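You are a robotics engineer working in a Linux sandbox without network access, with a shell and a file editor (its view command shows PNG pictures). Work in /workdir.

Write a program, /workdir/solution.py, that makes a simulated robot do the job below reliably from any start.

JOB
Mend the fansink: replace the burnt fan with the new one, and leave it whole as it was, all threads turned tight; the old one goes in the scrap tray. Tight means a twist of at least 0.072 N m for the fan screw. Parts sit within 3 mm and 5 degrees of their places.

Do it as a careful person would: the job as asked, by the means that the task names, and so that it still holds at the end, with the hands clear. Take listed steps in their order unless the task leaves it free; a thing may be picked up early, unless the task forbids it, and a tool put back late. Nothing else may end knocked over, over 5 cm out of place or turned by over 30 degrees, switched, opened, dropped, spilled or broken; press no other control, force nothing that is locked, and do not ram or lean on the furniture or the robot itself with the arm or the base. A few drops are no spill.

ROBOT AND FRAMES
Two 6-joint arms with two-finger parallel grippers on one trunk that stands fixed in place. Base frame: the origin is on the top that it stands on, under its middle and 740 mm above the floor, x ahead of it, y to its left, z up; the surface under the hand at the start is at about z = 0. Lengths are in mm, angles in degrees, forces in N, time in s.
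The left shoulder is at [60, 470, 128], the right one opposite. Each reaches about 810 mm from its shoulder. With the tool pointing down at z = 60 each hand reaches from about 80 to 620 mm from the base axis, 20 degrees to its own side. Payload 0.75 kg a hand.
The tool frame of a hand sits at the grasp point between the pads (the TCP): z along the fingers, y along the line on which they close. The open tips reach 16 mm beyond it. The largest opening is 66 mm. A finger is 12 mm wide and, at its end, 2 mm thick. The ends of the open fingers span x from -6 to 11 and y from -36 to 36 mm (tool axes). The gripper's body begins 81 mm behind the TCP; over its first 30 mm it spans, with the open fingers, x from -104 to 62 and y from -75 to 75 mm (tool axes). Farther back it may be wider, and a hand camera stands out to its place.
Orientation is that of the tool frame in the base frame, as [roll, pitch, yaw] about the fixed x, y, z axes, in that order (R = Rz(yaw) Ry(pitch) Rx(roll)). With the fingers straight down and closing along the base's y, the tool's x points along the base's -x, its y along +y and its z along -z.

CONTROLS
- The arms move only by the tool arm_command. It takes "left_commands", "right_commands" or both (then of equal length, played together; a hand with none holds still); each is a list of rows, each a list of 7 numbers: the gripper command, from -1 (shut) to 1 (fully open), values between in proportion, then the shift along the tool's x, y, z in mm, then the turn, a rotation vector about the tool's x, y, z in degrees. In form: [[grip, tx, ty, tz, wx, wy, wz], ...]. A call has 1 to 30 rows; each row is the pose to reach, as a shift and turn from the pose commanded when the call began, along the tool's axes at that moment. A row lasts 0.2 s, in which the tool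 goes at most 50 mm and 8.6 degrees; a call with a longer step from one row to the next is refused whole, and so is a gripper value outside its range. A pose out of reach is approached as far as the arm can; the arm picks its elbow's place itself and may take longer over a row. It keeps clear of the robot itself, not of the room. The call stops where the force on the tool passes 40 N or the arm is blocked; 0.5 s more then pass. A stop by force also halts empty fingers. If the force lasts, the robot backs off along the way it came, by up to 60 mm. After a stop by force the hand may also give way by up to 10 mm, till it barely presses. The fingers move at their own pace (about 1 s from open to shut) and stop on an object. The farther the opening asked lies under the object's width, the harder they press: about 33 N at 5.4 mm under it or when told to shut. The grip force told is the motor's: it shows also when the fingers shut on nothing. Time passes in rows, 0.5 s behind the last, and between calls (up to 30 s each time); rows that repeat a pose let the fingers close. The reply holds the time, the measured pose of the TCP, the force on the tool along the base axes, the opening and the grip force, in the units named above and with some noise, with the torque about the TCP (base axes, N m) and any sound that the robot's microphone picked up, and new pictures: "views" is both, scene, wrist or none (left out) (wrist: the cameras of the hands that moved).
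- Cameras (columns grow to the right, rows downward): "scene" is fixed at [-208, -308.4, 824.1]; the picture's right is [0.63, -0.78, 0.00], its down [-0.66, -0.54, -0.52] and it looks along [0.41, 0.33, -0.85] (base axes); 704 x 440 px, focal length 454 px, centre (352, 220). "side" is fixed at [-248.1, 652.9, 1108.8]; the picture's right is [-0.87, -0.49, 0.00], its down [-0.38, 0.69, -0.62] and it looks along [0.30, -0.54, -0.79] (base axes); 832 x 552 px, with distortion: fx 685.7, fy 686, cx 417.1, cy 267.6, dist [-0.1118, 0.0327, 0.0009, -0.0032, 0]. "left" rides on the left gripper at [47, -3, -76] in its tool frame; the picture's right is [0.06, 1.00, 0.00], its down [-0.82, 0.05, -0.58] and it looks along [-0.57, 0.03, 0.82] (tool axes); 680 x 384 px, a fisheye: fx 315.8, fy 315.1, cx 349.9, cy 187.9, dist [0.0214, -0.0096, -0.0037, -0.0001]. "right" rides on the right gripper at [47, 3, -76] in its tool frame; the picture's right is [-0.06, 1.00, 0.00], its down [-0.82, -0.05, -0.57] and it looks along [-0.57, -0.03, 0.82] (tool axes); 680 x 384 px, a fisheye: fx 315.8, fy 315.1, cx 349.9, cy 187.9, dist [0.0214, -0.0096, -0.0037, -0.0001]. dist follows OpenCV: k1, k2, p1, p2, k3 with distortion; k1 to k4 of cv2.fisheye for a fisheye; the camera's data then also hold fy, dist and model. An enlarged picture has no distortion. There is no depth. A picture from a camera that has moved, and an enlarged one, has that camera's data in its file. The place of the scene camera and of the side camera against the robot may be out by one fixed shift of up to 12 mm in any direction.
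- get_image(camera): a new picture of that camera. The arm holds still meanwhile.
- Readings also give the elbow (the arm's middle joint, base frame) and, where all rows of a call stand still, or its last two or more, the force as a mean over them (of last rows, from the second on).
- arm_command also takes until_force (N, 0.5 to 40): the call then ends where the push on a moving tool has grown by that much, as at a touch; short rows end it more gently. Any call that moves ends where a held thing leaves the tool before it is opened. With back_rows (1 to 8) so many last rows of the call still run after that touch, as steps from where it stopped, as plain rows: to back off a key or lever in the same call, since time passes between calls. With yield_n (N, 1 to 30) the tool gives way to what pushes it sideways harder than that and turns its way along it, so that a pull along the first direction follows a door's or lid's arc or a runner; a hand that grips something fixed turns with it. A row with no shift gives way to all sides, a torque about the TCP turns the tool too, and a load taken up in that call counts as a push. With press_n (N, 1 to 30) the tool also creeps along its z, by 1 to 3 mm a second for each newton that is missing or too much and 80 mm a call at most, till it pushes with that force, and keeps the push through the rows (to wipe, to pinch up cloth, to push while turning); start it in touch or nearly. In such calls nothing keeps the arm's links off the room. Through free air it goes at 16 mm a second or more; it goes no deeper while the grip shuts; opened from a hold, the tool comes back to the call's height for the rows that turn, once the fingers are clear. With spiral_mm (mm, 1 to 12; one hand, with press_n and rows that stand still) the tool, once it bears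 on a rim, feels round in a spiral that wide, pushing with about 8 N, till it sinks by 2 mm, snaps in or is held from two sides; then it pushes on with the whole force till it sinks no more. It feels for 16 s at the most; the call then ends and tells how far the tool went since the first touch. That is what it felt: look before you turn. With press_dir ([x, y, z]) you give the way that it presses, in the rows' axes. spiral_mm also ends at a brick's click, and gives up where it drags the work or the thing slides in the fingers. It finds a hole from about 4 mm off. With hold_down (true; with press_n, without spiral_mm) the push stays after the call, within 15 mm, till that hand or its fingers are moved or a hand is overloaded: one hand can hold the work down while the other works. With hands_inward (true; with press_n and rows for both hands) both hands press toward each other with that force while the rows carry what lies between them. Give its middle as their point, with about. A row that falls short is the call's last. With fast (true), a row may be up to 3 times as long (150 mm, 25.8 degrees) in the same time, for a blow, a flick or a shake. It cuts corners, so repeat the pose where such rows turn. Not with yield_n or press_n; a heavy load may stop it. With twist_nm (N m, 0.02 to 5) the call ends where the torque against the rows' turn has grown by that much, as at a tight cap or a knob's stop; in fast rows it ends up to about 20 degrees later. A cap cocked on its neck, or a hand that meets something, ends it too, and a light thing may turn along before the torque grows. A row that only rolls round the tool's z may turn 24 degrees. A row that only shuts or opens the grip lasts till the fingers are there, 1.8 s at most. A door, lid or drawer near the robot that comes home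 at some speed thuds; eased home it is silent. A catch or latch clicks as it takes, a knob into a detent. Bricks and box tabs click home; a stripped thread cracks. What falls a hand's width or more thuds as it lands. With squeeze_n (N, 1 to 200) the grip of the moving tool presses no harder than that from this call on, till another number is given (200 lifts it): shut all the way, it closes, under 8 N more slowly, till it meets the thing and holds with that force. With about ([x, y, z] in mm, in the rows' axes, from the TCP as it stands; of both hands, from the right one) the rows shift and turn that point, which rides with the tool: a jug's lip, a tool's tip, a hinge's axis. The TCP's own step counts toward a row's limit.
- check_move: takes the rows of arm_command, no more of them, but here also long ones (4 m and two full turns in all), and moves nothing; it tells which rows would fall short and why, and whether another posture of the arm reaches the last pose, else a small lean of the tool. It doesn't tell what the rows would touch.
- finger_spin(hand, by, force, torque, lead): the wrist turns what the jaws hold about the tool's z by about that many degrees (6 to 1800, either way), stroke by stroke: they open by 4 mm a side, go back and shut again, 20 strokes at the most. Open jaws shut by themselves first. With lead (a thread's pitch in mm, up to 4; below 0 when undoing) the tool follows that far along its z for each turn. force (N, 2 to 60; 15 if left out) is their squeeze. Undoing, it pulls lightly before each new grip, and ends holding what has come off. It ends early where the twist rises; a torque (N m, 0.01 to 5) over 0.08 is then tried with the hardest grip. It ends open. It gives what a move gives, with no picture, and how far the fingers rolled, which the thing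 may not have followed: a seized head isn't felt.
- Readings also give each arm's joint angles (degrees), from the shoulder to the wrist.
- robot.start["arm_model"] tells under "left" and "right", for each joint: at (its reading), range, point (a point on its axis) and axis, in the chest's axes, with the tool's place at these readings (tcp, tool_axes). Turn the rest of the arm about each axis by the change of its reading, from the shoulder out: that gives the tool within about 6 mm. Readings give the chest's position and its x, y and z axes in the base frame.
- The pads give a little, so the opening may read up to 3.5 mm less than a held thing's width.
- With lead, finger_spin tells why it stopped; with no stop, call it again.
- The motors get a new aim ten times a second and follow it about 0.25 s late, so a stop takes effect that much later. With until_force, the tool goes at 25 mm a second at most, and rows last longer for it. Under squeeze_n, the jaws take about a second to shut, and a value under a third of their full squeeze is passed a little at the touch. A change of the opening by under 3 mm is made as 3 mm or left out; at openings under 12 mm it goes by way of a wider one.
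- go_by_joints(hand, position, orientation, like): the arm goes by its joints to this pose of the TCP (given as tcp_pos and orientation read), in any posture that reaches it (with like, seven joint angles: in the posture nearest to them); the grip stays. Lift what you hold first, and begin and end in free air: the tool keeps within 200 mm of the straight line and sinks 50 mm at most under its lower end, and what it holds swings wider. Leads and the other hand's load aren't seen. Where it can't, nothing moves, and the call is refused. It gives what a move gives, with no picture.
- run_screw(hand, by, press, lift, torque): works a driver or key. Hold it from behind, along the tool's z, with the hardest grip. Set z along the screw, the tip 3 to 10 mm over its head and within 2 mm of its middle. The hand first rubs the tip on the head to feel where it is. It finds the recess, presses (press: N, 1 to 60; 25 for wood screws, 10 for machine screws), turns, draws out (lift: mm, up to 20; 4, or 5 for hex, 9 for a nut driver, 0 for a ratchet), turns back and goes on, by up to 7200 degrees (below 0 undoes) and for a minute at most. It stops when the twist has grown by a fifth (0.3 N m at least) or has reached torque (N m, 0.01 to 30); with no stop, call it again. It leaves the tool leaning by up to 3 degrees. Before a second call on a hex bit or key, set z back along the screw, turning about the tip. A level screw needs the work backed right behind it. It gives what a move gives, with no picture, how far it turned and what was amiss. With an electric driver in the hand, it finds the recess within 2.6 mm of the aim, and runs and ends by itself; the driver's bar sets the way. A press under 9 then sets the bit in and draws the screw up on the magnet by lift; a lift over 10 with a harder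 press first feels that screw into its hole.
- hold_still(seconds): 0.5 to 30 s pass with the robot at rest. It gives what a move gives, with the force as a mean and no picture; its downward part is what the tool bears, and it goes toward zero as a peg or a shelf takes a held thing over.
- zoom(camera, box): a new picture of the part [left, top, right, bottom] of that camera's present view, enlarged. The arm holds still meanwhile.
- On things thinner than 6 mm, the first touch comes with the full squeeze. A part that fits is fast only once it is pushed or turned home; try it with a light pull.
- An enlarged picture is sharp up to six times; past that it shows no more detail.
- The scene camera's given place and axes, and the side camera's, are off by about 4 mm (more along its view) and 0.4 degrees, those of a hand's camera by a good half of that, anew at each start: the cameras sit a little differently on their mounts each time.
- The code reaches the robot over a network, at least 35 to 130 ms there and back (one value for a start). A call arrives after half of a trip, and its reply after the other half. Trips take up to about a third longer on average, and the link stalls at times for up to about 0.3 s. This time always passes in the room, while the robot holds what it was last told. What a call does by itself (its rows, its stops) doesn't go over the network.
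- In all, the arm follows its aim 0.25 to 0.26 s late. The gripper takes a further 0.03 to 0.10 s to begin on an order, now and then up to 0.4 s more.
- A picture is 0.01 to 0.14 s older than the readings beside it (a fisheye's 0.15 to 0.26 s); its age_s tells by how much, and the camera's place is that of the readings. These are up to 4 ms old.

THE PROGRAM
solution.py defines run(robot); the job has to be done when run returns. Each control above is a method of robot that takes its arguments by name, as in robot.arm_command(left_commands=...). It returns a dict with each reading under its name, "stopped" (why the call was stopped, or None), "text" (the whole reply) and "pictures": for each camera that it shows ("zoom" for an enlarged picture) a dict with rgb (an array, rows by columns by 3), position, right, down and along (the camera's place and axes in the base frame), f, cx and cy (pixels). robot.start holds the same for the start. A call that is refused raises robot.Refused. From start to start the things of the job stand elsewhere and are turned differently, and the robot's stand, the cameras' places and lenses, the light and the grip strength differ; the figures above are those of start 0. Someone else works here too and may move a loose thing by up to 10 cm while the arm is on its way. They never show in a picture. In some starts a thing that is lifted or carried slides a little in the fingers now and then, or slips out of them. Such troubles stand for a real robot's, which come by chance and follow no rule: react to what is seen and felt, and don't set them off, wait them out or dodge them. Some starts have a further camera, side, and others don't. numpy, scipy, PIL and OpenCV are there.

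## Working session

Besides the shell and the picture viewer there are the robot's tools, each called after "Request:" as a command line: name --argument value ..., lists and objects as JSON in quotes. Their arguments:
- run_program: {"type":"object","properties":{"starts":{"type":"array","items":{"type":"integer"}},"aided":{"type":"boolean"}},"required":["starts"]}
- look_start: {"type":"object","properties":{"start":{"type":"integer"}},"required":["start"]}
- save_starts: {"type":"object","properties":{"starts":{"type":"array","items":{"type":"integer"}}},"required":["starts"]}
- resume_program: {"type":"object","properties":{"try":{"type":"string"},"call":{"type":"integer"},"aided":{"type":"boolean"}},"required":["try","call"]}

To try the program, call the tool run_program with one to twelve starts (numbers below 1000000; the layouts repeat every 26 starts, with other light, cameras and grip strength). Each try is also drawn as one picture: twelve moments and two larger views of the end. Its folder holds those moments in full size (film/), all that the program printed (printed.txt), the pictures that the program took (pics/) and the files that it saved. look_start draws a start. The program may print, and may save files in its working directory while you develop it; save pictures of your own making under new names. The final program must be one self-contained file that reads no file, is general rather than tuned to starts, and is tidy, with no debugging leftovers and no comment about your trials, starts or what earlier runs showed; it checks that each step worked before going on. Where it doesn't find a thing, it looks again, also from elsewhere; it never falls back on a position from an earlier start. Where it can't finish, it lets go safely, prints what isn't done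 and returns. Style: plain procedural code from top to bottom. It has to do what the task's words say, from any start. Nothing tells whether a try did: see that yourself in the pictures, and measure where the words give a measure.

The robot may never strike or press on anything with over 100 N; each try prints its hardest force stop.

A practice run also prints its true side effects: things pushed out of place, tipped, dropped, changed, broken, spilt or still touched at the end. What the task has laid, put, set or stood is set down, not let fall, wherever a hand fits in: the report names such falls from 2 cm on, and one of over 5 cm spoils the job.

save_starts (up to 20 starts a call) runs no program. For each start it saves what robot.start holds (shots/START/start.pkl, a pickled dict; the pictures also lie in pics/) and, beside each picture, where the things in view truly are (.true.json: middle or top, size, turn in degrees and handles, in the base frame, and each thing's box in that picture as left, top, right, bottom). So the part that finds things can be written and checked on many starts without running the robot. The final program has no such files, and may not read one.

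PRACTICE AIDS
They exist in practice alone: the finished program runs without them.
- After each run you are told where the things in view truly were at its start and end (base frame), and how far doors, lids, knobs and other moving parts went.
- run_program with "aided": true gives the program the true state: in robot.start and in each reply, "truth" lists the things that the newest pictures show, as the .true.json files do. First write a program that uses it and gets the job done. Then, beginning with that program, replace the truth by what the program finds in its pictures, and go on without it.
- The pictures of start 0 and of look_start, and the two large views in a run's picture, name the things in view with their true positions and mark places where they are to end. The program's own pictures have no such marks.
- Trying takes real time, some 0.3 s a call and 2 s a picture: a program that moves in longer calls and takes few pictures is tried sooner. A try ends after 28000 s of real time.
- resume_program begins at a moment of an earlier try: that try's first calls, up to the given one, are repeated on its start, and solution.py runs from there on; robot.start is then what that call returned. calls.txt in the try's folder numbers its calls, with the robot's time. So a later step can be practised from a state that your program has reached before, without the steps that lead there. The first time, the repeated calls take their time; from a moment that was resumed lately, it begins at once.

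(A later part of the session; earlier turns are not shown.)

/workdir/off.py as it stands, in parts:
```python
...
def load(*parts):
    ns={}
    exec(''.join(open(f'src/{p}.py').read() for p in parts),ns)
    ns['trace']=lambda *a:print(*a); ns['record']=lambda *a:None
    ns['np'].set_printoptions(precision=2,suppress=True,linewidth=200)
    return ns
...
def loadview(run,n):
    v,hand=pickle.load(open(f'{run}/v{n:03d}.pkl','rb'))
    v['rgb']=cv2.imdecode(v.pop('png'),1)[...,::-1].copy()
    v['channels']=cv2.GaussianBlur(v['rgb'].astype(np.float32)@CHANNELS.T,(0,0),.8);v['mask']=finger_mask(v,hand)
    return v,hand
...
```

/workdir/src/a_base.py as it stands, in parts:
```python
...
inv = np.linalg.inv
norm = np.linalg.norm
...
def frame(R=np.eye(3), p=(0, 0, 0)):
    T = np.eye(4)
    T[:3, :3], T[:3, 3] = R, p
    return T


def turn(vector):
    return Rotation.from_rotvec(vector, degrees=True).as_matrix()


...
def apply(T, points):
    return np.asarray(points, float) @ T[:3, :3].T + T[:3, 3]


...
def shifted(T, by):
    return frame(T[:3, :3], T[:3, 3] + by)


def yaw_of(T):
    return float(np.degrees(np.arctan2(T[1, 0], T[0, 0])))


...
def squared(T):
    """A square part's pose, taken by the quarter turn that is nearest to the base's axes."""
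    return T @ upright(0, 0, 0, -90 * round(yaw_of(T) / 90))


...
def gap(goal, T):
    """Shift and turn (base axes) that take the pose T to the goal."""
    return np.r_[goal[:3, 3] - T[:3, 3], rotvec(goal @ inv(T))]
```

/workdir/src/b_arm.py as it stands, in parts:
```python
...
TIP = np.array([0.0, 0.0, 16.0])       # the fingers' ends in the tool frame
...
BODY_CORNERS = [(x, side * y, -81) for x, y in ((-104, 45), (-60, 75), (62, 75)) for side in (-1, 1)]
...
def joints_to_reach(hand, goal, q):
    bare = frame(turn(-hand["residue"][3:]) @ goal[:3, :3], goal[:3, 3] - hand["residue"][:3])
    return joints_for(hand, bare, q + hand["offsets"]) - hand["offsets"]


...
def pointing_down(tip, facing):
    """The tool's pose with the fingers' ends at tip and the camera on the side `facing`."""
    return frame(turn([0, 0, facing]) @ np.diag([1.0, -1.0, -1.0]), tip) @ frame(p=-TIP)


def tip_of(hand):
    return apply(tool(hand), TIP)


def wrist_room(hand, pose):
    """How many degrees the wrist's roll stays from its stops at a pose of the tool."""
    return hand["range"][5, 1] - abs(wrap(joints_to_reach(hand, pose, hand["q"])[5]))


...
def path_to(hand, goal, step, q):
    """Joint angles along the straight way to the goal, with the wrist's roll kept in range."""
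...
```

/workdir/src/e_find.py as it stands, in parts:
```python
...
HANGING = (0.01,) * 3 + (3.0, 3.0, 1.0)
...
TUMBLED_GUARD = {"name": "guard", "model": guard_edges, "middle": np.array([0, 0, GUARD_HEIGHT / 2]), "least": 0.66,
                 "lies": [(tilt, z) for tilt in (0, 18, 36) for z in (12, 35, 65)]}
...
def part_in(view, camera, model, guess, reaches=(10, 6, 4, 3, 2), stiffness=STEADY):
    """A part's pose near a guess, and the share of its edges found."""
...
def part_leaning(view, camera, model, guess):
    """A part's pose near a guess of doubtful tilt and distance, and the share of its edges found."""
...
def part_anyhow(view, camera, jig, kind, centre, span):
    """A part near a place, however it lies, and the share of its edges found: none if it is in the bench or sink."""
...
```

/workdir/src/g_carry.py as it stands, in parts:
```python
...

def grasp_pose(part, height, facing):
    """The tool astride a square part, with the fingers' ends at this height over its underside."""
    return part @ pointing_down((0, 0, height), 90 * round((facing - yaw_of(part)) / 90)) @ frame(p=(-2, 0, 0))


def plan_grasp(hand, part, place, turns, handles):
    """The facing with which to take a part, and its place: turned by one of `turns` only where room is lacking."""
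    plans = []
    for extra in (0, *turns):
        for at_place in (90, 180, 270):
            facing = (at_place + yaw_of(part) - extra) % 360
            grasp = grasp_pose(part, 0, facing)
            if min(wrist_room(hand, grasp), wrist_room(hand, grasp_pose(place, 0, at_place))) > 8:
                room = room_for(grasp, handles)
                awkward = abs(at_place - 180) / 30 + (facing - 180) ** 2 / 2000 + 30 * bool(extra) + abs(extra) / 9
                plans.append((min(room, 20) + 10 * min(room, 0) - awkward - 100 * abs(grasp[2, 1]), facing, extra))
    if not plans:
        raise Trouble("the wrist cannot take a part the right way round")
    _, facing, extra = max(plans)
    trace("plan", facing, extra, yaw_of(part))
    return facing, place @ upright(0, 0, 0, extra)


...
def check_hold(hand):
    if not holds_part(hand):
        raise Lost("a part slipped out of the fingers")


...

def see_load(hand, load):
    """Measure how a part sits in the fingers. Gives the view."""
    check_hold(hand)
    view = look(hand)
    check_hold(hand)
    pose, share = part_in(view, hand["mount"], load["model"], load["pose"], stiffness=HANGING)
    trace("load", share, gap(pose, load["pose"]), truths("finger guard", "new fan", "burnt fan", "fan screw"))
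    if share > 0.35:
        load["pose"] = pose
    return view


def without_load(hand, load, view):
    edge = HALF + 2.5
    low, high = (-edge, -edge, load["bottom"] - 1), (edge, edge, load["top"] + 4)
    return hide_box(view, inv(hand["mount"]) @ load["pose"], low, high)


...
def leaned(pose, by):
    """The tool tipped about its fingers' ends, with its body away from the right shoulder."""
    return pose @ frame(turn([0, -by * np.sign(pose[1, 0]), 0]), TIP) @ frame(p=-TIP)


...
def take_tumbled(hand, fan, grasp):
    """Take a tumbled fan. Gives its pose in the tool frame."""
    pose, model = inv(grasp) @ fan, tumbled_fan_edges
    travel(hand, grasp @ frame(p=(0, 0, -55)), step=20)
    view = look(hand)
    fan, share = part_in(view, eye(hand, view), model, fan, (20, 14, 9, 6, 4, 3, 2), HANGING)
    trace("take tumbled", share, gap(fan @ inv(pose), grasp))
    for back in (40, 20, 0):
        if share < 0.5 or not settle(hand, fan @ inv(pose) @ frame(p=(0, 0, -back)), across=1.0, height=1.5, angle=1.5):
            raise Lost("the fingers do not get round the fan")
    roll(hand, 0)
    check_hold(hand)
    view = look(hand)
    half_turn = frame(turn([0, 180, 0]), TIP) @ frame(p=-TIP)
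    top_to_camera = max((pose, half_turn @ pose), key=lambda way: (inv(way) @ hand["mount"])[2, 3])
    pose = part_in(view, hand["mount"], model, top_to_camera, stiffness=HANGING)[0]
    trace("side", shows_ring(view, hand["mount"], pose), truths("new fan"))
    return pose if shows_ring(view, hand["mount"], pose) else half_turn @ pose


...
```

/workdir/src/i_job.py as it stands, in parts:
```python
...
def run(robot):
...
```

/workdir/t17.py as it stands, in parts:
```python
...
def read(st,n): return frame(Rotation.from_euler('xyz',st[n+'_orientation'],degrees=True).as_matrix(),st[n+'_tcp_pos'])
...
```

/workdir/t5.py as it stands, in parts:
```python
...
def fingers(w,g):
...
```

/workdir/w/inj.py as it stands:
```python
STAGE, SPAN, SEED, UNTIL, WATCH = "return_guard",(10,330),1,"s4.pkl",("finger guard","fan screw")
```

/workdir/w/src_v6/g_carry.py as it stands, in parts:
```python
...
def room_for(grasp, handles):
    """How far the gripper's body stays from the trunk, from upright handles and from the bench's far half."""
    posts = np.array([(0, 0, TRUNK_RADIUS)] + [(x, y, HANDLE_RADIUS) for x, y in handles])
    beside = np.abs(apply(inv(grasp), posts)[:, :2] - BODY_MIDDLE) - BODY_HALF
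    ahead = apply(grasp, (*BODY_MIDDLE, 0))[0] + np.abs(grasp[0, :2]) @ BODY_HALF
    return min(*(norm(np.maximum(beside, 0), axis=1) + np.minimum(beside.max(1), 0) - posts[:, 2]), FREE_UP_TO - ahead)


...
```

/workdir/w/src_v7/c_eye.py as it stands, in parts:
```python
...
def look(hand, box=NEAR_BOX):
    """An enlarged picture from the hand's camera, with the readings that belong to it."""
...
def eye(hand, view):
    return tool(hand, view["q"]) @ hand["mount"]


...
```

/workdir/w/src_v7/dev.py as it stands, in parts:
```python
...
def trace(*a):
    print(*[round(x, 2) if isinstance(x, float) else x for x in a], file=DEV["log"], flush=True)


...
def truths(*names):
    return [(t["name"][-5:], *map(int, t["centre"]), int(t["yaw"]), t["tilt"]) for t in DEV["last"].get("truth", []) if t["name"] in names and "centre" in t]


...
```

```bash
cd /workdir; python3 - <<'EOF'
p='src/g_carry.py'; s=open(p).read()
a=s.index('def see_load('); b=s.index('def without_load(')
s=s[:a]+'''def load_in(view, mount, load):
    """A held part's pose in the tool frame, also after a slide in the fingers, and the share of its edges found."""
    found = part_in(view, mount, load["model"], load["pose"], stiffness=HANGING)
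    for slid in (0, 5, 10):
        if found[1] < 0.68:
            other = part_leaning(view, mount, load["model"], shifted(load["pose"], (0, 0, slid)))
            found = other if other[1] > found[1] + 0.06 else found
    return found


def see_load(hand, load):
    """Measure how a part sits in the fingers. Gives the view."""
    check_hold(hand)
    view = look(hand)
    check_hold(hand)
    pose, share = load_in(view, hand["mount"], load)
    trace("load", share, gap(pose, load["pose"]), truths("finger guard", "new fan", "burnt fan", "fan screw"))
    if share > 0.42:
        load["pose"] = pose
    return view


'''+s[b:]
open(p,'w').write(s)
EOF
cat > t99.py <<'EOF'
from off import *
import time
from multiprocessing import Pool
def job(run):
    rng=np.random.default_rng(1); out=[]
    L=open(run+'/log.txt').read().split('\n')
    ks={s:[i for i,l in enumerate(L) if l.startswith('SAVE '+s)][0] for s in ('s1','s2','s3','s4')}
    for name,a,b,model,height in (('stack','s1','s2',guard_edges,-12),('fan','s2','s3',fan_edges,13),('guard','s3','s4',guard_edges,2.2)):
        pose=inv(grasp_pose(np.eye(4),height,180))
        for i in [i for i in range(ks[a],ks[b]) if L[i].startswith('load')]:
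            n=int([k for k in L[:i] if k.startswith('look')][-1].split()[1])
            v,h=loadview(run,n)
            p,s=part_in(v,h['mount'],model,pose,stiffness=HANGING)
            p2,s2=load_in(v,h['mount'],dict(model=model,pose=pose))
            pose=p2
            e0=gap(p2,p)
            slide=rng.uniform(0,4 if name=='guard' else 11); tilt=rng.uniform(-8,8)*(rng.random()<.5)
            guess=shifted(frame(turn([0,tilt,0]),TIP)@frame(p=-TIP)@pose,(0,0,-slide))
            pa,sa=part_in(v,h['mount'],model,guess,stiffness=HANGING)
            t0=time.time(); pb,sb=load_in(v,h['mount'],dict(model=model,pose=guess))
            bad=lambda q: norm(gap(q,pose)[:3])>1 or norm(gap(q,pose)[3:])>1.5
            out.append((run[5:],name,n,round(s,2),round(s2,2),round(float(norm(e0)),1),round(slide,1),round(tilt),bad(pa),bad(pb),round(sb,2),gap(pb,pose).round(1).tolist(),time.time()-t0))
    return out
if __name__=='__main__':
    cv2.setNumThreads(1)
    R=[o for r in Pool(4).map(job,sorted(glob.glob('runs/056_*')+glob.glob('runs/065_*')+glob.glob('runs/055_start8*'))) for o in r]
    print(len(R),'old bad',sum(o[8] for o in R),'new bad',sum(o[9] for o in R),'max time',max(o[-1] for o in R))
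    print('changed w/o slide:');[print(o[:6]) for o in R if o[5]>0.01]
    print('bad:');[print(o[:-1]) for o in R if o[9]]
EOF
nproc; time python3 t99.py
```

```text
2
264 old bad 109 new bad 5 max time 11.924298286437988
changed w/o slide:
('055_start81', 'guard', 36, 0.63, 0.7, 0.6)
('055_start85', 'stack', 22, 0.48, 0.55, 1.1)
('056_start87', 'stack', 22, 0.52, 0.58, 1.3)
('065_start103', 'guard', 35, 0.59, 0.65, 1.5)
bad:
('055_start81', 'fan', 29, 0.92, 0.92, 0.0, 3.6, 5, np.True_, np.True_, 0.73, [1.7, 0.0, -1.5, 0.1, 2.5, 0.0])
('055_start83', 'fan', 28, 0.92, 0.92, 0.0, 3.6, 5, np.True_, np.True_, 0.7, [1.6, 0.0, -1.5, 0.0, 2.5, -0.0])
('056_start88', 'fan', 28, 0.86, 0.86, 0.0, 3.6, 5, np.True_, np.True_, 0.69, [1.5, 0.1, -1.4, -0.0, 2.3, 0.0])
('065_start103', 'stack', 19, 0.67, 0.67, 0.0, 5.6, 7, np.True_, np.True_, 0.4, [2.1, 0.2, -1.5, 0.1, -1.3, -0.1])
('065_start107', 'fan', 28, 0.93, 0.93, 0.0, 3.6, 5, np.True_, np.True_, 0.69, [1.9, 0.1, -1.8, -0.1, 2.9, -0.0])
real	5m36.223s
user	10m23.351s
sys	0m1.097s
```

```bash
cd /workdir; python3 - <<'EOF'
p='src/g_carry.py'; s=open(p).read()
a=s.index('    for slid in (0, 5, 10):'); b=s.index('def see_load(')
s=s[:a]+'''    if found[1] > 0.58 and norm(gap(found[0], load["pose"])) < 1.5:
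        return found
    others = [part_leaning(view, mount, load["model"], shifted(load["pose"], (0, 0, slid))) for slid in (0, 5, 10)]
    return max(found, *others, key=lambda f: f[1] + 0.04 * (f is found))


'''+s[b:]
open(p,'w').write(s)
EOF
sed -i 's/Pool(4)/Pool(2)/' t99.py; time python3 t99.py
cat > t100.py <<'EOF'
from off import *
v,h=loadview('runs/070_start9',42)
jig=pickle.load(open('runs/070_start9/s1.pkl','rb')); jig=[t for t in jig if isinstance(t,np.ndarray) and t.shape==(4,4)][0]
g=squared(part_anyhow(v,eye(h,v),jig,TUMBLED_GUARD,tip_of(h)[:2]-[20,0],30)[0]); print(g); print(h['range'],h['q'])
for f in (0,90,180,270):
    G=grasp_pose(g,17,f); q=joints_to_reach(h,G,h['q'])
    print(f,'q',q,'wrist',round(wrist_room(h,G)),'room',round(room_for(G)),'y2',round(G[2,1],2),'low',apply(G,BODY_CORNERS)[:,2].min().round())
    try: P=path_to(h,G,20,h['q']); print('  ok',len(P),P[-1])
    except Trouble as e: print('  ',e)
EOF
python3 t100.py
```

```text
264 old bad 109 new bad 1 max time 6.467211484909058
changed w/o slide:
('055_start85', 'stack', 22, 0.48, 0.55, 1.1)
('056_start52', 'stack', 22, 0.56, 0.61, 1.0)
('056_start87', 'stack', 22, 0.52, 0.58, 1.3)
('056_start89', 'stack', 22, 0.53, 0.57, 0.8)
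('065_start111', 'stack', 22, 0.52, 0.58, 0.5)
bad:
('065_start103', 'stack', 19, 0.67, 0.67, 0.0, 5.6, 7, np.True_, np.True_, 0.42, [2.9, 1.5, -4.3, 1.0, 3.6, 0.9])
[[  0.99  -0.11  -0.11 106.1 ]
 [  0.16   0.69   0.71  61.35]
 [ -0.    -0.71   0.7   21.47]
 [  0.     0.     0.     1.  ]]
[[-175.  175.]
 [-104.   70.]
 [   2.  178.]
 [-175.  175.]
 [-105.  126.]
 [-175.  175.]] [81.84 11.3  91.76 -0.21 76.09 79.54]
0 q [  86.29    0.6   142.58 -165.03    9.43   77.07] wrist 98 room -5 y2 0.71 low 47.0
  ok 26 [  86.29    0.6   142.58 -165.03    9.43   77.07]
90 q [  85.76    0.5   142.23 -166.83    8.86  168.45] wrist 7 room 20 y2 -0.0 low 58.0
  ok 14 [ 85.79   0.5  142.24  13.3   -9.6  -11.64]
180 q [ 85.31   0.57 142.64  10.31 -10.04  80.98] wrist 94 room 12 y2 -0.71 low 47.0
  ok 7 [ 85.31   0.57 142.64  10.31 -10.04  80.98]
270 q [ 85.84   0.68 142.99  12.19 -10.6  169.52] wrist 5 room -10 y2 0.0 low 25.0
  ok 38 [  85.8     0.68  142.98 -167.92    9.86  -10.4 ]
real	5m11.727s
user	9m29.155s
sys	0m0.849s
```

```bash
cd /workdir; python3 - <<'EOF'
p='src/g_carry.py'; s=open(p).read()
a=s.index('def grasp_pose('); b=s.index('def plan_grasp(')
s=s[:a]+'''def pitched(pose, by):
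    """The tool tipped about the line between its fingers' ends."""
    return pose @ frame(turn([0, by, 0]), TIP) @ frame(p=-TIP)


def grasp_pose(part, height, facing):
    """The tool astride a square part, its fingers' ends this high over the underside; it leans by 25 at most."""
    pose = part @ pointing_down((0, 0, height), 90 * round((facing - yaw_of(part)) / 90)) @ frame(p=(-2, 0, 0))
    lean = np.degrees(np.arcsin(pose[2, 0]))
    return pitched(pose, np.clip(lean, -25, 25) - lean)


'''+s[b:]
s=s.replace('''    return pose @ frame(turn([0, -by * np.sign(pose[1, 0]), 0]), TIP) @ frame(p=-TIP)''','''    return pitched(pose, -by * np.sign(pose[1, 0]))''')
s=s.replace('''    half_turn = frame(turn([0, 180, 0]), TIP) @ frame(p=-TIP)''','''    half_turn = pitched(np.eye(4), 180)''')
open(p,'w').write(s)
EOF
cat >> t100.py <<'EOF'
for f in (90,270): print(f,grasp_pose(g,17,f)[:3,2])
EOF
python3 t100.py | tail -10; echo 'STAGE, SPAN, SEED, UNTIL, WATCH = "scrap_old_fan",(60,260),0,"s2.pkl",("finger guard","fan screw","burnt fan")' > w/inj.py; ./mk.sh "w/inj.py x20.py"
```

```text
0 q [  86.29    0.6   142.58 -165.03    9.43   77.07] wrist 98 room -5 y2 0.71 low 47.0
  ok 26 [  86.29    0.6   142.58 -165.03    9.43   77.07]
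90 q [ 85.14   2.89 126.57  -2.6   24.57   3.9 ] wrist 171 room 20 y2 -0.0 low 96.0
  ok 13 [ 85.14   2.89 126.57  -2.6   24.57   3.9 ]
180 q [ 85.31   0.57 142.64  10.31 -10.04  80.98] wrist 94 room 12 y2 -0.71 low 47.0
  ok 7 [ 85.31   0.57 142.64  10.31 -10.04  80.98]
270 q [ 85.18   2.81 127.42  -2.73  23.71 184.06] wrist -1 room 25 y2 0.0 low 76.0
   the wrist cannot turn that far
90 [ 0.07 -0.42 -0.91]
270 [ 0.07 -0.42 -0.91]
undefined {'inspect', 'zlib'} unused []
```

Request:
run_program --starts '[1,3,4,6,7,8,9,10,11,12,13,16]' --aided true

```text
start 1: the program ran to its end; ended at 374 s after 285 calls; force stops 0; side effects: none; picture: runs/071_start1/film.png
truly, at the start (base frame, mm): server heat sink middle [110.0, -50.0, 39.0], turned -90.0 degrees; new fan middle [99.0, -233.0, 13.0], turned 16.0 degrees; finger guard middle [110.0, -50.0, 66.0], turned -90.0 degrees; fan screw middle [134.0, -75.0, 54.0], turned -90.0 degrees; burnt fan middle [110.0, -50.0, 51.0], turned -90.0 degrees; scrap tray top [104.0, 216.0, 4.0], turned -53.0 degrees; fansink leaflet middle [363.0, 201.0, 133.0], turned -97.0 degrees; cold plate leaflet middle [346.0, -258.0, 133.0], turned 90.0 degrees; dust cap middle [535.0, 121.0, 10.0], turned 90.0 degrees; dust cap middle [535.0, 179.0, 10.0], turned 90.0 degrees; scrap tray middle [104.0, 216.0, 18.0], turned -53.0 degrees; short cross screwdriver middle [-10.0, -283.0, 69.0], turned -90.0 degrees; manifold block middle [580.0, -355.0, 8.0], turned 90.0 degrees; copper base plate middle [580.0, -210.0, 9.0], turned 90.0 degrees; skived fin insert middle [695.0, 0.0, 7.0], turned 90.0 degrees; skived fin insert middle [695.0, -75.0, 7.0], turned 90.0 degrees
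truly, at the end (base frame, mm): server heat sink middle [110.0, -50.0, 39.0], turned -90.0 degrees; new fan middle [99.0, -233.0, 13.0], turned 16.0 degrees; finger guard middle [115.0, 212.0, 33.0], turned -88.0 degrees; fan screw middle [90.0, 237.0, 24.0], turned 128.0 degrees; fan screw middle [140.0, 190.0, 24.0], turned 147.0 degrees; burnt fan middle [114.0, 214.0, 17.0], turned -88.0 degrees; scrap tray top [104.0, 216.0, 4.0], turned -53.0 degrees; short cross screwdriver middle [-10.0, -283.0, 69.0], turned -90.0 degrees; scrap tray middle [104.0, 216.0, 18.0], turned -53.0 degrees; fansink leaflet middle [363.0, 201.0, 133.0], turned -97.0 degrees; cold plate leaflet middle [346.0, -258.0, 133.0], turned 90.0 degrees
DROP 260 [121. 167. 102.] [('guard', 152, 106, 47, -101, 38), ('screw', 129, 133, 59, 120, 38), ('screw', 170, 85, 27, 119, 47), ('t fan', 145, 115, 36, -101, 38)]
stage done [('guard', 115, 212, 33, -88, 0), ('screw', 90, 237, 24, 128, 4), ('screw', 140, 190, 24, 147, 4), ('t fan', 114, 214, 17, -88, 0)]

start 3: the program ran to its end; ended at 380 s after 289 calls; force stops 1, the hardest at 41 N; side effects: none; picture: runs/071_start3/film.png
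truly, at the start (base frame, mm): server heat sink middle [110.0, 0.0, 39.0], turned -90.0 degrees; new fan middle [150.0, -161.0, 13.0], turned 67.0 degrees; finger guard middle [110.0, 0.0, 66.0], turned -90.0 degrees; fan screw middle [86.0, 24.0, 54.0], turned -90.0 degrees; fan screw middle [134.0, -25.0, 54.0], turned -90.0 degrees; burnt fan middle [110.0, 0.0, 51.0], turned -90.0 degrees; scrap tray top [25.0, 174.0, 4.0], turned -74.0 degrees; cold plate leaflet middle [336.0, -210.0, 133.0], turned 90.0 degrees; fansink leaflet middle [290.0, 296.0, 133.0], turned -93.0 degrees; dust cap middle [535.0, 171.0, 10.0], turned 90.0 degrees; dust cap middle [535.0, 229.0, 10.0], turned 90.0 degrees; hose fitting middle [615.0, 176.0, 23.0], turned 90.0 degrees; hex driver middle [602.0, 340.0, 69.0], turned 90.0 degrees; hose fitting middle [615.0, 224.0, 23.0], turned 90.0 degrees; copper base plate middle [580.0, -160.0, 9.0], turned 90.0 degrees; socket screw middle [695.0, 155.0, 18.0], turned 90.0 degrees
truly, at the end (base frame, mm): server heat sink middle [110.0, 0.0, 39.0], turned -90.0 degrees; new fan middle [150.0, -161.0, 13.0], turned 67.0 degrees; finger guard middle [37.0, 171.0, 33.0], turned -77.0 degrees; fan screw middle [8.0, 189.0, 24.0], turned -159.0 degrees; fan screw middle [67.0, 153.0, 24.0], turned 176.0 degrees; burnt fan middle [38.0, 171.0, 17.0], turned -76.0 degrees; scrap tray top [25.0, 173.0, 4.0], turned -74.0 degrees; short cross screwdriver middle [-10.0, -233.0, 69.0], turned -90.0 degrees; fansink leaflet middle [290.0, 296.0, 133.0], turned -93.0 degrees; scrap tray middle [25.0, 173.0, 18.0], turned -74.0 degrees; cold plate leaflet middle [336.0, -210.0, 133.0], turned 90.0 degrees
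DROP 124 [ 87. 114. 101.] [('guard', 108, 86, 53, -76, 31), ('screw', 80, 94, 32, -172, 39), ('screw', 136, 65, 59, 150, 46), ('t fan', 107, 67, 33, -78, 46)]
stage done [('guard', 37, 171, 33, -77, 0), ('screw', 8, 189, 24, -159, 5), ('screw', 67, 153, 24, 176, 0), ('t fan', 38, 171, 17, -76, 0)]

start 4: the program ran to its end; ended at 408 s after 285 calls; force stops 0; side effects: none; picture: runs/071_start4/film.png
truly, at the start (base frame, mm): server heat sink middle [110.0, 0.0, 39.0], turned -90.0 degrees; new fan middle [127.0, -157.0, 13.0], turned 129.0 degrees; finger guard middle [110.0, 0.0, 66.0], turned -90.0 degrees; burnt fan middle [110.0, 0.0, 51.0], turned -90.0 degrees; scrap tray top [81.0, 203.0, 4.0], turned -89.0 degrees; fansink leaflet middle [340.0, 294.0, 133.0], turned -74.0 degrees; cold plate leaflet middle [336.0, -210.0, 133.0], turned 90.0 degrees; dust cap middle [535.0, 171.0, 10.0], turned 90.0 degrees; dust cap middle [535.0, 229.0, 10.0], turned 90.0 degrees; manifold block middle [580.0, -305.0, 8.0], turned 90.0 degrees; scrap tray middle [81.0, 203.0, 18.0], turned -89.0 degrees; hex driver middle [601.0, 341.0, 69.0], turned 90.0 degrees; copper base plate middle [580.0, -160.0, 9.0], turned 90.0 degrees
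truly, at the end (base frame, mm): server heat sink middle [110.0, 0.0, 39.0], turned -90.0 degrees; new fan middle [127.0, -157.0, 13.0], turned 129.0 degrees; finger guard middle [80.0, 200.0, 33.0], turned -91.0 degrees; fan screw middle [55.0, 225.0, 24.0], turned 179.0 degrees; fan screw middle [103.0, 176.0, 24.0], turned 150.0 degrees; burnt fan middle [79.0, 199.0, 17.0], turned -90.0 degrees; scrap tray top [81.0, 203.0, 4.0], turned -89.0 degrees; short cross screwdriver middle [-10.0, -233.0, 69.0], turned -90.0 degrees; scrap tray middle [81.0, 203.0, 18.0], turned -89.0 degrees; fansink leaflet middle [340.0, 294.0, 133.0], turned -74.0 degrees; cold plate leaflet middle [336.0, -210.0, 133.0], turned 90.0 degrees
DROP 143 [107. 129.  98.] [('guard', 129, 85, 38, -92, 24), ('screw', 105, 103, 19, 176, 27), ('screw', 153, 57, 36, 154, 24), ('t fan', 129, 78, 24, -90, 24)]
stage done [('guard', 80, 200, 33, -91, 0), ('screw', 55, 225, 24, 179, 0), ('screw', 103, 176, 24, 150, 0), ('t fan', 79, 199, 17, -90, 0)]

start 6: the program ran to its end; ended at 311 s after 227 calls; force stops 0; side effects: fc burnt was dropped, not set down; picture: runs/071_start6/film.png
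truly, at the start (base frame, mm): server heat sink middle [110.0, 0.0, 39.0], turned -90.0 degrees; new fan middle [99.0, -296.0, 13.0], turned 6.0 degrees; finger guard middle [110.0, 0.0, 66.0], turned -90.0 degrees; burnt fan middle [110.0, 0.0, 51.0], turned -90.0 degrees; scrap tray top [54.0, 206.0, 4.0], turned -81.0 degrees; cold plate leaflet middle [336.0, -210.0, 133.0], turned 90.0 degrees; dust cap middle [535.0, 171.0, 10.0], turned 90.0 degrees; fansink leaflet middle [330.0, 289.0, 133.0], turned -101.0 degrees; dust cap middle [535.0, 229.0, 10.0], turned 90.0 degrees; hose fitting middle [615.0, 176.0, 23.0], turned 90.0 degrees; hose fitting middle [615.0, 224.0, 23.0], turned 90.0 degrees; copper base plate middle [580.0, -160.0, 9.0], turned 90.0 degrees; manifold block middle [580.0, -305.0, 8.0], turned 90.0 degrees; hex driver middle [602.0, 340.0, 69.0], turned 90.0 degrees; skived fin insert middle [695.0, 50.0, 7.0], turned 90.0 degrees; socket screw middle [695.0, 185.0, 18.0], turned 90.0 degrees
truly, at the end (base frame, mm): server heat sink middle [110.0, 0.0, 39.0], turned -90.0 degrees; new fan middle [99.0, -296.0, 13.0], turned 6.0 degrees; finger guard middle [68.0, 186.0, 33.0], turned -89.0 degrees; fan screw middle [43.0, 210.0, 24.0], turned 115.0 degrees; fan screw middle [96.0, 166.0, 47.0], turned 143.0 degrees; burnt fan middle [68.0, 185.0, 17.0], turned -90.0 degrees; scrap tray top [54.0, 206.0, 4.0], turned -81.0 degrees; short cross screwdriver middle [-10.0, -233.0, 69.0], turned -90.0 degrees; scrap tray middle [54.0, 206.0, 18.0], turned -81.0 degrees; fansink leaflet middle [330.0, 289.0, 133.0], turned -101.0 degrees; cold plate leaflet middle [336.0, -210.0, 133.0], turned 90.0 degrees
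DROP 254 [ 63. 196.  86.] [('guard', 68, 186, 33, -89, 0), ('screw', 43, 210, 24, 115, 0), ('screw', 96, 166, 47, 143, 19), ('t fan', 68, 185, 17, -90, 0)]
stage done [('guard', 68, 186, 33, -89, 0), ('screw', 43, 210, 24, 115, 0), ('screw', 96, 166, 47, 143, 19), ('t fan', 68, 185, 17, -90, 0)]

start 7: the program ran to its end; ended at 356 s after 271 calls; force stops 0; side effects: none; picture: runs/071_start7/film.png
truly, at the start (base frame, mm): server heat sink middle [110.0, 0.0, 39.0], turned -90.0 degrees; new fan middle [162.0, -193.0, 13.0], turned -78.0 degrees; finger guard middle [110.0, 0.0, 66.0], turned -90.0 degrees; fan screw middle [86.0, 24.0, 54.0], turned -90.0 degrees; fan screw middle [134.0, -25.0, 54.0], turned -90.0 degrees; burnt fan middle [110.0, 0.0, 51.0], turned -90.0 degrees; scrap tray top [22.0, 255.0, 4.0], turned -102.0 degrees; cold plate leaflet middle [336.0, -210.0, 133.0], turned 90.0 degrees; fansink leaflet middle [276.0, 320.0, 133.0], turned -96.0 degrees; dust cap middle [535.0, 229.0, 10.0], turned 90.0 degrees; dust cap middle [535.0, 171.0, 10.0], turned 90.0 degrees; copper base plate middle [580.0, -160.0, 9.0], turned 90.0 degrees; hex driver middle [602.0, 340.0, 69.0], turned 90.0 degrees; hose fitting middle [615.0, 224.0, 23.0], turned 90.0 degrees; hose fitting middle [615.0, 176.0, 23.0], turned 90.0 degrees; manifold block middle [580.0, -305.0, 8.0], turned 90.0 degrees
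truly, at the end (base frame, mm): server heat sink middle [110.0, 0.0, 39.0], turned -90.0 degrees; new fan middle [162.0, -193.0, 13.0], turned -78.0 degrees; finger guard middle [26.0, 252.0, 33.0], turned -99.0 degrees; fan screw middle [7.0, 280.0, 24.0], turned 153.0 degrees; fan screw middle [47.0, 224.0, 24.0], turned -171.0 degrees; burnt fan middle [28.0, 251.0, 17.0], turned -99.0 degrees; scrap tray top [22.0, 255.0, 4.0], turned -102.0 degrees; short cross screwdriver middle [-10.0, -233.0, 69.0], turned -90.0 degrees; fansink leaflet middle [276.0, 320.0, 133.0], turned -96.0 degrees; scrap tray middle [22.0, 255.0, 18.0], turned -102.0 degrees; cold plate leaflet middle [336.0, -210.0, 133.0], turned 90.0 degrees
DROP 96 [117.  93. 102.] [('guard', 96, 38, 77, -99, 34), ('screw', 88, 64, 54, 150, 34), ('screw', 120, 10, 81, -168, 34), ('t fan', 107, 36, 65, -99, 34)]
stage done [('guard', 26, 252, 33, -99, 0), ('screw', 7, 280, 24, 153, 0), ('screw', 47, 224, 24, -171, 0), ('t fan', 28, 251, 17, -99, 0)]

start 8: the program ran to its end; ended at 360 s after 273 calls; force stops 0; side effects: none; picture: runs/071_start8/film.png
truly, at the start (base frame, mm): server heat sink middle [110.0, 0.0, 39.0], turned -90.0 degrees; new fan middle [91.0, -159.0, 13.0], turned -95.0 degrees; finger guard middle [110.0, 0.0, 66.0], turned -90.0 degrees; fan screw middle [134.0, -25.0, 54.0], turned -90.0 degrees; burnt fan middle [110.0, 0.0, 51.0], turned -90.0 degrees; scrap tray top [48.0, 204.0, 4.0], turned -112.0 degrees; cold plate leaflet middle [342.0, -212.0, 133.0], turned 91.0 degrees; fansink leaflet middle [347.0, 253.0, 133.0], turned -75.0 degrees; copper base plate middle [580.0, -160.0, 9.0], turned 90.0 degrees; manifold block middle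 [580.0, -305.0, 8.0], turned 90.0 degrees; scrap tray middle [48.0, 204.0, 18.0], turned -112.0 degrees; short cross screwdriver middle [-10.0, -233.0, 69.0], turned -90.0 degrees; hex driver middle [602.0, 340.0, 69.0], turned 90.0 degrees; fibre gasket middle [685.0, -160.0, 18.0], turned 90.0 degrees; hose fitting middle [615.0, 176.0, 23.0], turned 90.0 degrees; hose fitting middle [615.0, 224.0, 23.0], turned 90.0 degrees
truly, at the end (base frame, mm): server heat sink middle [110.0, 0.0, 39.0], turned -90.0 degrees; new fan middle [91.0, -159.0, 13.0], turned -95.0 degrees; finger guard middle [45.0, 203.0, 33.0], turned -96.0 degrees; fan screw middle [24.0, 230.0, 24.0], turned 119.0 degrees; fan screw middle [68.0, 176.0, 24.0], turned 156.0 degrees; burnt fan middle [47.0, 202.0, 17.0], turned -96.0 degrees; scrap tray top [48.0, 204.0, 4.0], turned -112.0 degrees; short cross screwdriver middle [-10.0, -233.0, 69.0], turned -90.0 degrees; scrap tray middle [48.0, 204.0, 18.0], turned -112.0 degrees; cold plate leaflet middle [342.0, -212.0, 133.0], turned 91.0 degrees; fansink leaflet middle [347.0, 253.0, 133.0], turned -75.0 degrees
DROP 80 [112.  64. 103.] [('guard', 92, 20, 77, -97, 32), ('screw', 81, 45, 55, 113, 35), ('screw', 117, -8, 80, 164, 32), ('t fan', 102, 18, 65, -97, 32)]
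stage done [('guard', 45, 203, 33, -96, 0), ('screw', 24, 230, 24, 119, 0), ('screw', 68, 176, 24, 156, 0), ('t fan', 47, 202, 17, -96, 0)]

start 9: the program ran to its end; ended at 313 s after 226 calls; force stops 0; side effects: none; picture: runs/071_start9/film.png
truly, at the start (base frame, mm): server heat sink middle [110.0, 0.0, 39.0], turned -90.0 degrees; new fan middle [127.0, -178.0, 13.0], turned -139.0 degrees; finger guard middle [110.0, 0.0, 66.0], turned -90.0 degrees; burnt fan middle [110.0, 0.0, 51.0], turned -90.0 degrees; scrap tray top [8.0, 173.0, 4.0], turned -80.0 degrees; fansink leaflet middle [306.0, 337.0, 133.0], turned -80.0 degrees; dust cap middle [535.0, 171.0, 10.0], turned 90.0 degrees; cold plate leaflet middle [336.0, -210.0, 133.0], turned 90.0 degrees; manifold block middle [580.0, -305.0, 8.0], turned 90.0 degrees; hose fitting middle [615.0, 224.0, 23.0], turned 90.0 degrees; hex driver middle [601.0, 341.0, 69.0], turned 90.0 degrees; scrap tray middle [8.0, 173.0, 18.0], turned -80.0 degrees; copper base plate middle [580.0, -160.0, 9.0], turned 90.0 degrees; skived fin insert middle [695.0, 50.0, 7.0], turned 90.0 degrees
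truly, at the end (base frame, mm): server heat sink middle [110.0, 0.0, 39.0], turned -90.0 degrees; new fan middle [127.0, -178.0, 13.0], turned -139.0 degrees; finger guard middle [34.0, 159.0, 33.0], turned -79.0 degrees; fan screw middle [2.0, 182.0, 49.0], turned 138.0 degrees; fan screw middle [64.0, 139.0, 24.0], turned 118.0 degrees; burnt fan middle [37.0, 160.0, 17.0], turned -84.0 degrees; scrap tray top [8.0, 173.0, 4.0], turned -80.0 degrees; short cross screwdriver middle [-10.0, -233.0, 69.0], turned -90.0 degrees; fansink leaflet middle [306.0, 337.0, 133.0], turned -80.0 degrees; scrap tray middle [8.0, 173.0, 18.0], turned -80.0 degrees; cold plate leaflet middle [336.0, -210.0, 133.0], turned 90.0 degrees
DROP 249 [ 14. 166.  91.] [('guard', 34, 159, 33, -79, 0), ('screw', 2, 182, 49, 138, 17), ('screw', 64, 139, 24, 118, 3), ('t fan', 37, 160, 17, -84, 0)]
stage done [('guard', 34, 159, 33, -79, 0), ('screw', 2, 182, 49, 138, 17), ('screw', 64, 139, 24, 118, 3), ('t fan', 37, 160, 17, -84, 0)]

start 10: the program ran to its end; ended at 387 s after 237 calls; force stops 1, the hardest at 40 N; side effects: none; picture: runs/071_start10/film.png
truly, at the start (base frame, mm): server heat sink middle [110.0, -50.0, 39.0], turned -90.0 degrees; new fan middle [134.0, -285.0, 13.0], turned -27.0 degrees; finger guard middle [110.0, -50.0, 66.0], turned -90.0 degrees; fan screw middle [85.0, -26.0, 54.0], turned -90.0 degrees; fan screw middle [134.0, -75.0, 54.0], turned -90.0 degrees; burnt fan middle [110.0, -50.0, 51.0], turned -90.0 degrees; scrap tray top [72.0, 170.0, 4.0], turned -60.0 degrees; cold plate leaflet middle [349.0, -267.0, 133.0], turned 93.0 degrees; fansink leaflet middle [303.0, 244.0, 133.0], turned -94.0 degrees; short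 cross screwdriver middle [-10.0, -283.0, 69.0], turned -90.0 degrees; scrap tray middle [72.0, 170.0, 18.0], turned -60.0 degrees; dust cap middle [535.0, 121.0, 10.0], turned 90.0 degrees; dust cap middle [535.0, 179.0, 10.0], turned 90.0 degrees; hose fitting middle [615.0, 126.0, 23.0], turned 90.0 degrees; copper base plate middle [580.0, -210.0, 9.0], turned 90.0 degrees; manifold block middle [580.0, -355.0, 8.0], turned 90.0 degrees
truly, at the end (base frame, mm): server heat sink middle [110.0, -50.0, 39.0], turned -90.0 degrees; new fan middle [134.0, -285.0, 13.0], turned -27.0 degrees; finger guard middle [88.0, 179.0, 33.0], turned -85.0 degrees; fan screw middle [63.0, 176.0, 9.0], turned 180.0 degrees; fan screw middle [116.0, 166.0, 52.0], turned 179.0 degrees; burnt fan middle [96.0, 144.0, 30.0], turned -88.0 degrees; scrap tray top [72.0, 170.0, 4.0], turned -60.0 degrees; short cross screwdriver middle [-10.0, -283.0, 69.0], turned -90.0 degrees; fansink leaflet middle [312.0, 240.0, 133.0], turned -92.0 degrees; scrap tray middle [72.0, 170.0, 18.0], turned -60.0 degrees; cold plate leaflet middle [349.0, -267.0, 133.0], turned 93.0 degrees
DROP 250 [ 71. 176. 102.] [('guard', 88, 179, 33, -85, 67), ('screw', 63, 176, 9, 180, 81), ('screw', 116, 166, 52, 179, 67), ('t fan', 96, 144, 30, -88, 32)]
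Stopped: the guard was not found. Not done: undo the screws and put the burnt fan in the scrap tray, fit the new fan, put the guard back, run the screws in, tighten the screws and put the screwdriver back.

start 11: the program ran to its end; ended at 501 s after 362 calls; force stops 1, the hardest at 40 N; side effects: none; picture: runs/071_start11/film.png
truly, at the start (base frame, mm): server heat sink middle [110.0, 0.0, 39.0], turned -90.0 degrees; new fan middle [114.0, -269.0, 13.0], turned 38.0 degrees; finger guard middle [110.0, 0.0, 66.0], turned -90.0 degrees; fan screw middle [86.0, 24.0, 54.0], turned -90.0 degrees; fan screw middle [134.0, -25.0, 54.0], turned -90.0 degrees; burnt fan middle [110.0, 0.0, 51.0], turned -90.0 degrees; scrap tray top [60.0, 229.0, 4.0], turned -112.0 degrees; cold plate leaflet middle [336.0, -210.0, 133.0], turned 90.0 degrees; fansink leaflet middle [298.0, 258.0, 133.0], turned -93.0 degrees; copper base plate middle [580.0, -160.0, 9.0], turned 90.0 degrees; short cross screwdriver middle [-10.0, -233.0, 69.0], turned -90.0 degrees; scrap tray middle [60.0, 229.0, 18.0], turned -112.0 degrees; manifold block middle [580.0, -305.0, 8.0], turned 90.0 degrees; dust cap middle [535.0, 229.0, 10.0], turned 90.0 degrees; fibre gasket middle [685.0, -160.0, 18.0], turned 90.0 degrees; hose fitting middle [615.0, 176.0, 23.0], turned 90.0 degrees
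truly, at the end (base frame, mm): server heat sink middle [110.0, 0.0, 39.0], turned -90.0 degrees; new fan middle [114.0, -269.0, 13.0], turned 38.0 degrees; finger guard middle [65.0, 229.0, 33.0], turned -87.0 degrees; fan screw middle [38.0, 251.0, 24.0], turned 129.0 degrees; fan screw middle [90.0, 205.0, 24.0], turned 93.0 degrees; burnt fan middle [63.0, 229.0, 17.0], turned -87.0 degrees; scrap tray top [60.0, 229.0, 4.0], turned -112.0 degrees; short cross screwdriver middle [-10.0, -233.0, 69.0], turned -90.0 degrees; scrap tray middle [60.0, 229.0, 18.0], turned -112.0 degrees; fansink leaflet middle [336.0, 261.0, 133.0], turned -86.0 degrees; cold plate leaflet middle [336.0, -210.0, 133.0], turned 90.0 degrees
DROP 175 [102. 161. 104.] [('guard', 138, 126, 40, -86, 43), ('screw', 110, 149, 50, 114, 47), ('screw', 148, 103, 15, 94, 45), ('t fan', 126, 125, 30, -86, 43)]
stage done [('guard', 65, 229, 33, -87, 0), ('screw', 38, 251, 24, 129, 0), ('screw', 90, 205, 24, 93, 0), ('t fan', 63, 229, 17, -87, 0)]

start 12: the program ran to its end; ended at 354 s after 229 calls; force stops 1, the hardest at 40 N; side effects: none; picture: runs/071_start12/film.png
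truly, at the start (base frame, mm): server heat sink middle [110.0, 0.0, 39.0], turned -90.0 degrees; new fan middle [165.0, -188.0, 13.0], turned 69.0 degrees; finger guard middle [110.0, 0.0, 66.0], turned -90.0 degrees; fan screw middle [85.0, 24.0, 54.0], turned -90.0 degrees; fan screw middle [134.0, -25.0, 54.0], turned -90.0 degrees; burnt fan middle [110.0, 0.0, 51.0], turned -90.0 degrees; scrap tray top [30.0, 239.0, 4.0], turned -103.0 degrees; fansink leaflet middle [291.0, 347.0, 133.0], turned -101.0 degrees; cold plate leaflet middle [336.0, -210.0, 133.0], turned 90.0 degrees; dust cap middle [535.0, 229.0, 10.0], turned 90.0 degrees; dust cap middle [535.0, 171.0, 10.0], turned 90.0 degrees; hex driver middle [601.0, 341.0, 69.0], turned 90.0 degrees; hose fitting middle [615.0, 224.0, 23.0], turned 90.0 degrees; hose fitting middle [615.0, 176.0, 23.0], turned 90.0 degrees; short cross screwdriver middle [-10.0, -233.0, 69.0], turned -90.0 degrees; socket screw middle [695.0, 215.0, 18.0], turned 90.0 degrees
truly, at the end (base frame, mm): server heat sink middle [110.0, 0.0, 39.0], turned -90.0 degrees; new fan middle [165.0, -188.0, 13.0], turned 69.0 degrees; finger guard middle [141.0, 147.0, 30.0], turned -89.0 degrees; fan screw middle [144.0, 171.0, 53.0], turned 88.0 degrees; fan screw middle [131.0, 121.0, 5.0], turned 92.0 degrees; burnt fan middle [125.0, 145.0, 30.0], turned -89.0 degrees; scrap tray top [30.0, 239.0, 4.0], turned -103.0 degrees; short cross screwdriver middle [-10.0, -233.0, 69.0], turned -90.0 degrees; scrap tray middle [30.0, 239.0, 18.0], turned -103.0 degrees; fansink leaflet middle [322.0, 338.0, 133.0], turned -96.0 degrees; cold plate leaflet middle [336.0, -210.0, 133.0], turned 90.0 degrees
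DROP 226 [ 73. 187. 105.] [('guard', 141, 147, 30, -89, 90), ('screw', 144, 171, 53, 88, 96), ('screw', 131, 121, 5, 92, 90), ('t fan', 125, 145, 30, -89, 90)]
Stopped: the guard was not found. Not done: undo the screws and put the burnt fan in the scrap tray, fit the new fan, put the guard back, run the screws in, tighten the screws and put the screwdriver back.

start 13: the program ran to its end; ended at 341 s after 263 calls; force stops 0; side effects: none; picture: runs/071_start13/film.png
truly, at the start (base frame, mm): server heat sink middle [110.0, 0.0, 39.0], turned -90.0 degrees; new fan middle [112.0, -232.0, 13.0], turned -136.0 degrees; finger guard middle [110.0, 0.0, 66.0], turned -90.0 degrees; fan screw middle [86.0, 24.0, 54.0], turned -90.0 degrees; fan screw middle [134.0, -25.0, 54.0], turned -90.0 degrees; burnt fan middle [110.0, 0.0, 51.0], turned -90.0 degrees; scrap tray top [13.0, 253.0, 4.0], turned -91.0 degrees; cold plate leaflet middle [336.0, -210.0, 133.0], turned 90.0 degrees; fansink leaflet middle [338.0, 247.0, 133.0], turned -80.0 degrees; copper base plate middle [580.0, -160.0, 9.0], turned 90.0 degrees; hose fitting middle [615.0, 224.0, 23.0], turned 90.0 degrees; manifold block middle [580.0, -305.0, 8.0], turned 90.0 degrees; short cross screwdriver middle [-10.0, -233.0, 69.0], turned -90.0 degrees; scrap tray middle [13.0, 253.0, 18.0], turned -91.0 degrees; fibre gasket middle [685.0, -160.0, 18.0], turned 90.0 degrees; skived fin insert middle [695.0, -25.0, 7.0], turned 90.0 degrees
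truly, at the end (base frame, mm): server heat sink middle [110.0, 0.0, 39.0], turned -90.0 degrees; new fan middle [112.0, -232.0, 13.0], turned -136.0 degrees; finger guard middle [11.0, 249.0, 33.0], turned -87.0 degrees; fan screw middle [-14.0, 273.0, 24.0], turned 167.0 degrees; fan screw middle [37.0, 226.0, 24.0], turned 150.0 degrees; burnt fan middle [11.0, 249.0, 17.0], turned -87.0 degrees; scrap tray top [13.0, 253.0, 4.0], turned -91.0 degrees; short cross screwdriver middle [-10.0, -233.0, 69.0], turned -90.0 degrees; scrap tray middle [13.0, 253.0, 18.0], turned -91.0 degrees; fansink leaflet middle [338.0, 247.0, 133.0], turned -80.0 degrees; cold plate leaflet middle [336.0, -210.0, 133.0], turned 90.0 degrees
DROP 204 [ 77. 188. 100.] [('guard', 107, 132, 29, -87, 0), ('screw', 83, 155, 20, 165, 1), ('screw', 134, 108, 20, 148, 3), ('t fan', 108, 131, 13, -87, 0)]
stage done [('guard', 11, 249, 33, -87, 0), ('screw', -14, 273, 24, 167, 2), ('screw', 37, 226, 24, 150, 2), ('t fan', 11, 249, 17, -87, 0)]

start 16: the program ran to its end; ended at 528 s after 379 calls; force stops 0; side effects: none; picture: runs/071_start16/film.png
truly, at the start (base frame, mm): server heat sink middle [110.0, 0.0, 39.0], turned -90.0 degrees; new fan middle [134.0, -119.0, 13.0], turned -91.0 degrees; finger guard middle [110.0, 0.0, 66.0], turned -90.0 degrees; fan screw middle [86.0, 24.0, 54.0], turned -90.0 degrees; fan screw middle [134.0, -25.0, 54.0], turned -90.0 degrees; burnt fan middle [110.0, 0.0, 51.0], turned -90.0 degrees; scrap tray top [30.0, 204.0, 4.0], turned -91.0 degrees; cold plate leaflet middle [336.0, -210.0, 133.0], turned 90.0 degrees; fansink leaflet middle [317.0, 307.0, 133.0], turned -111.0 degrees; copper base plate middle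 [580.0, -160.0, 9.0], turned 90.0 degrees; dust cap middle [535.0, 171.0, 10.0], turned 90.0 degrees; dust cap middle [535.0, 229.0, 10.0], turned 90.0 degrees; scrap tray middle [30.0, 204.0, 18.0], turned -91.0 degrees; short cross screwdriver middle [-10.0, -233.0, 69.0], turned -90.0 degrees; hex driver middle [602.0, 340.0, 69.0], turned 90.0 degrees; manifold block middle [580.0, -305.0, 8.0], turned 90.0 degrees
truly, at the end (base frame, mm): server heat sink middle [110.0, 0.0, 39.0], turned -90.0 degrees; new fan middle [134.0, -119.0, 13.0], turned -91.0 degrees; finger guard middle [98.0, 24.0, 78.0], turned -94.0 degrees; fan screw middle [89.0, 50.0, 54.0], turned 116.0 degrees; fan screw middle [124.0, -1.0, 83.0], turned 154.0 degrees; burnt fan middle [109.0, 24.0, 66.0], turned -94.0 degrees; scrap tray top [30.0, 204.0, 4.0], turned -91.0 degrees; short cross screwdriver middle [-10.0, -233.0, 69.0], turned -90.0 degrees; fansink leaflet middle [317.0, 307.0, 133.0], turned -111.0 degrees; scrap tray middle [30.0, 204.0, 18.0], turned -91.0 degrees; cold plate leaflet middle [336.0, -210.0, 133.0], turned 90.0 degrees
DROP 109 [123.  67. 102.] [('guard', 98, 24, 78, -94, 37), ('screw', 89, 50, 54, 116, 37), ('screw', 124, -1, 83, 154, 37), ('t fan', 109, 24, 66, -94, 37)]
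Stopped: the burnt fan does not get into the tray. Not done: undo the screws and put the burnt fan in the scrap tray, fit the new fan, put the guard back, run the screws in, tighten the screws and put the screwdriver back.
```

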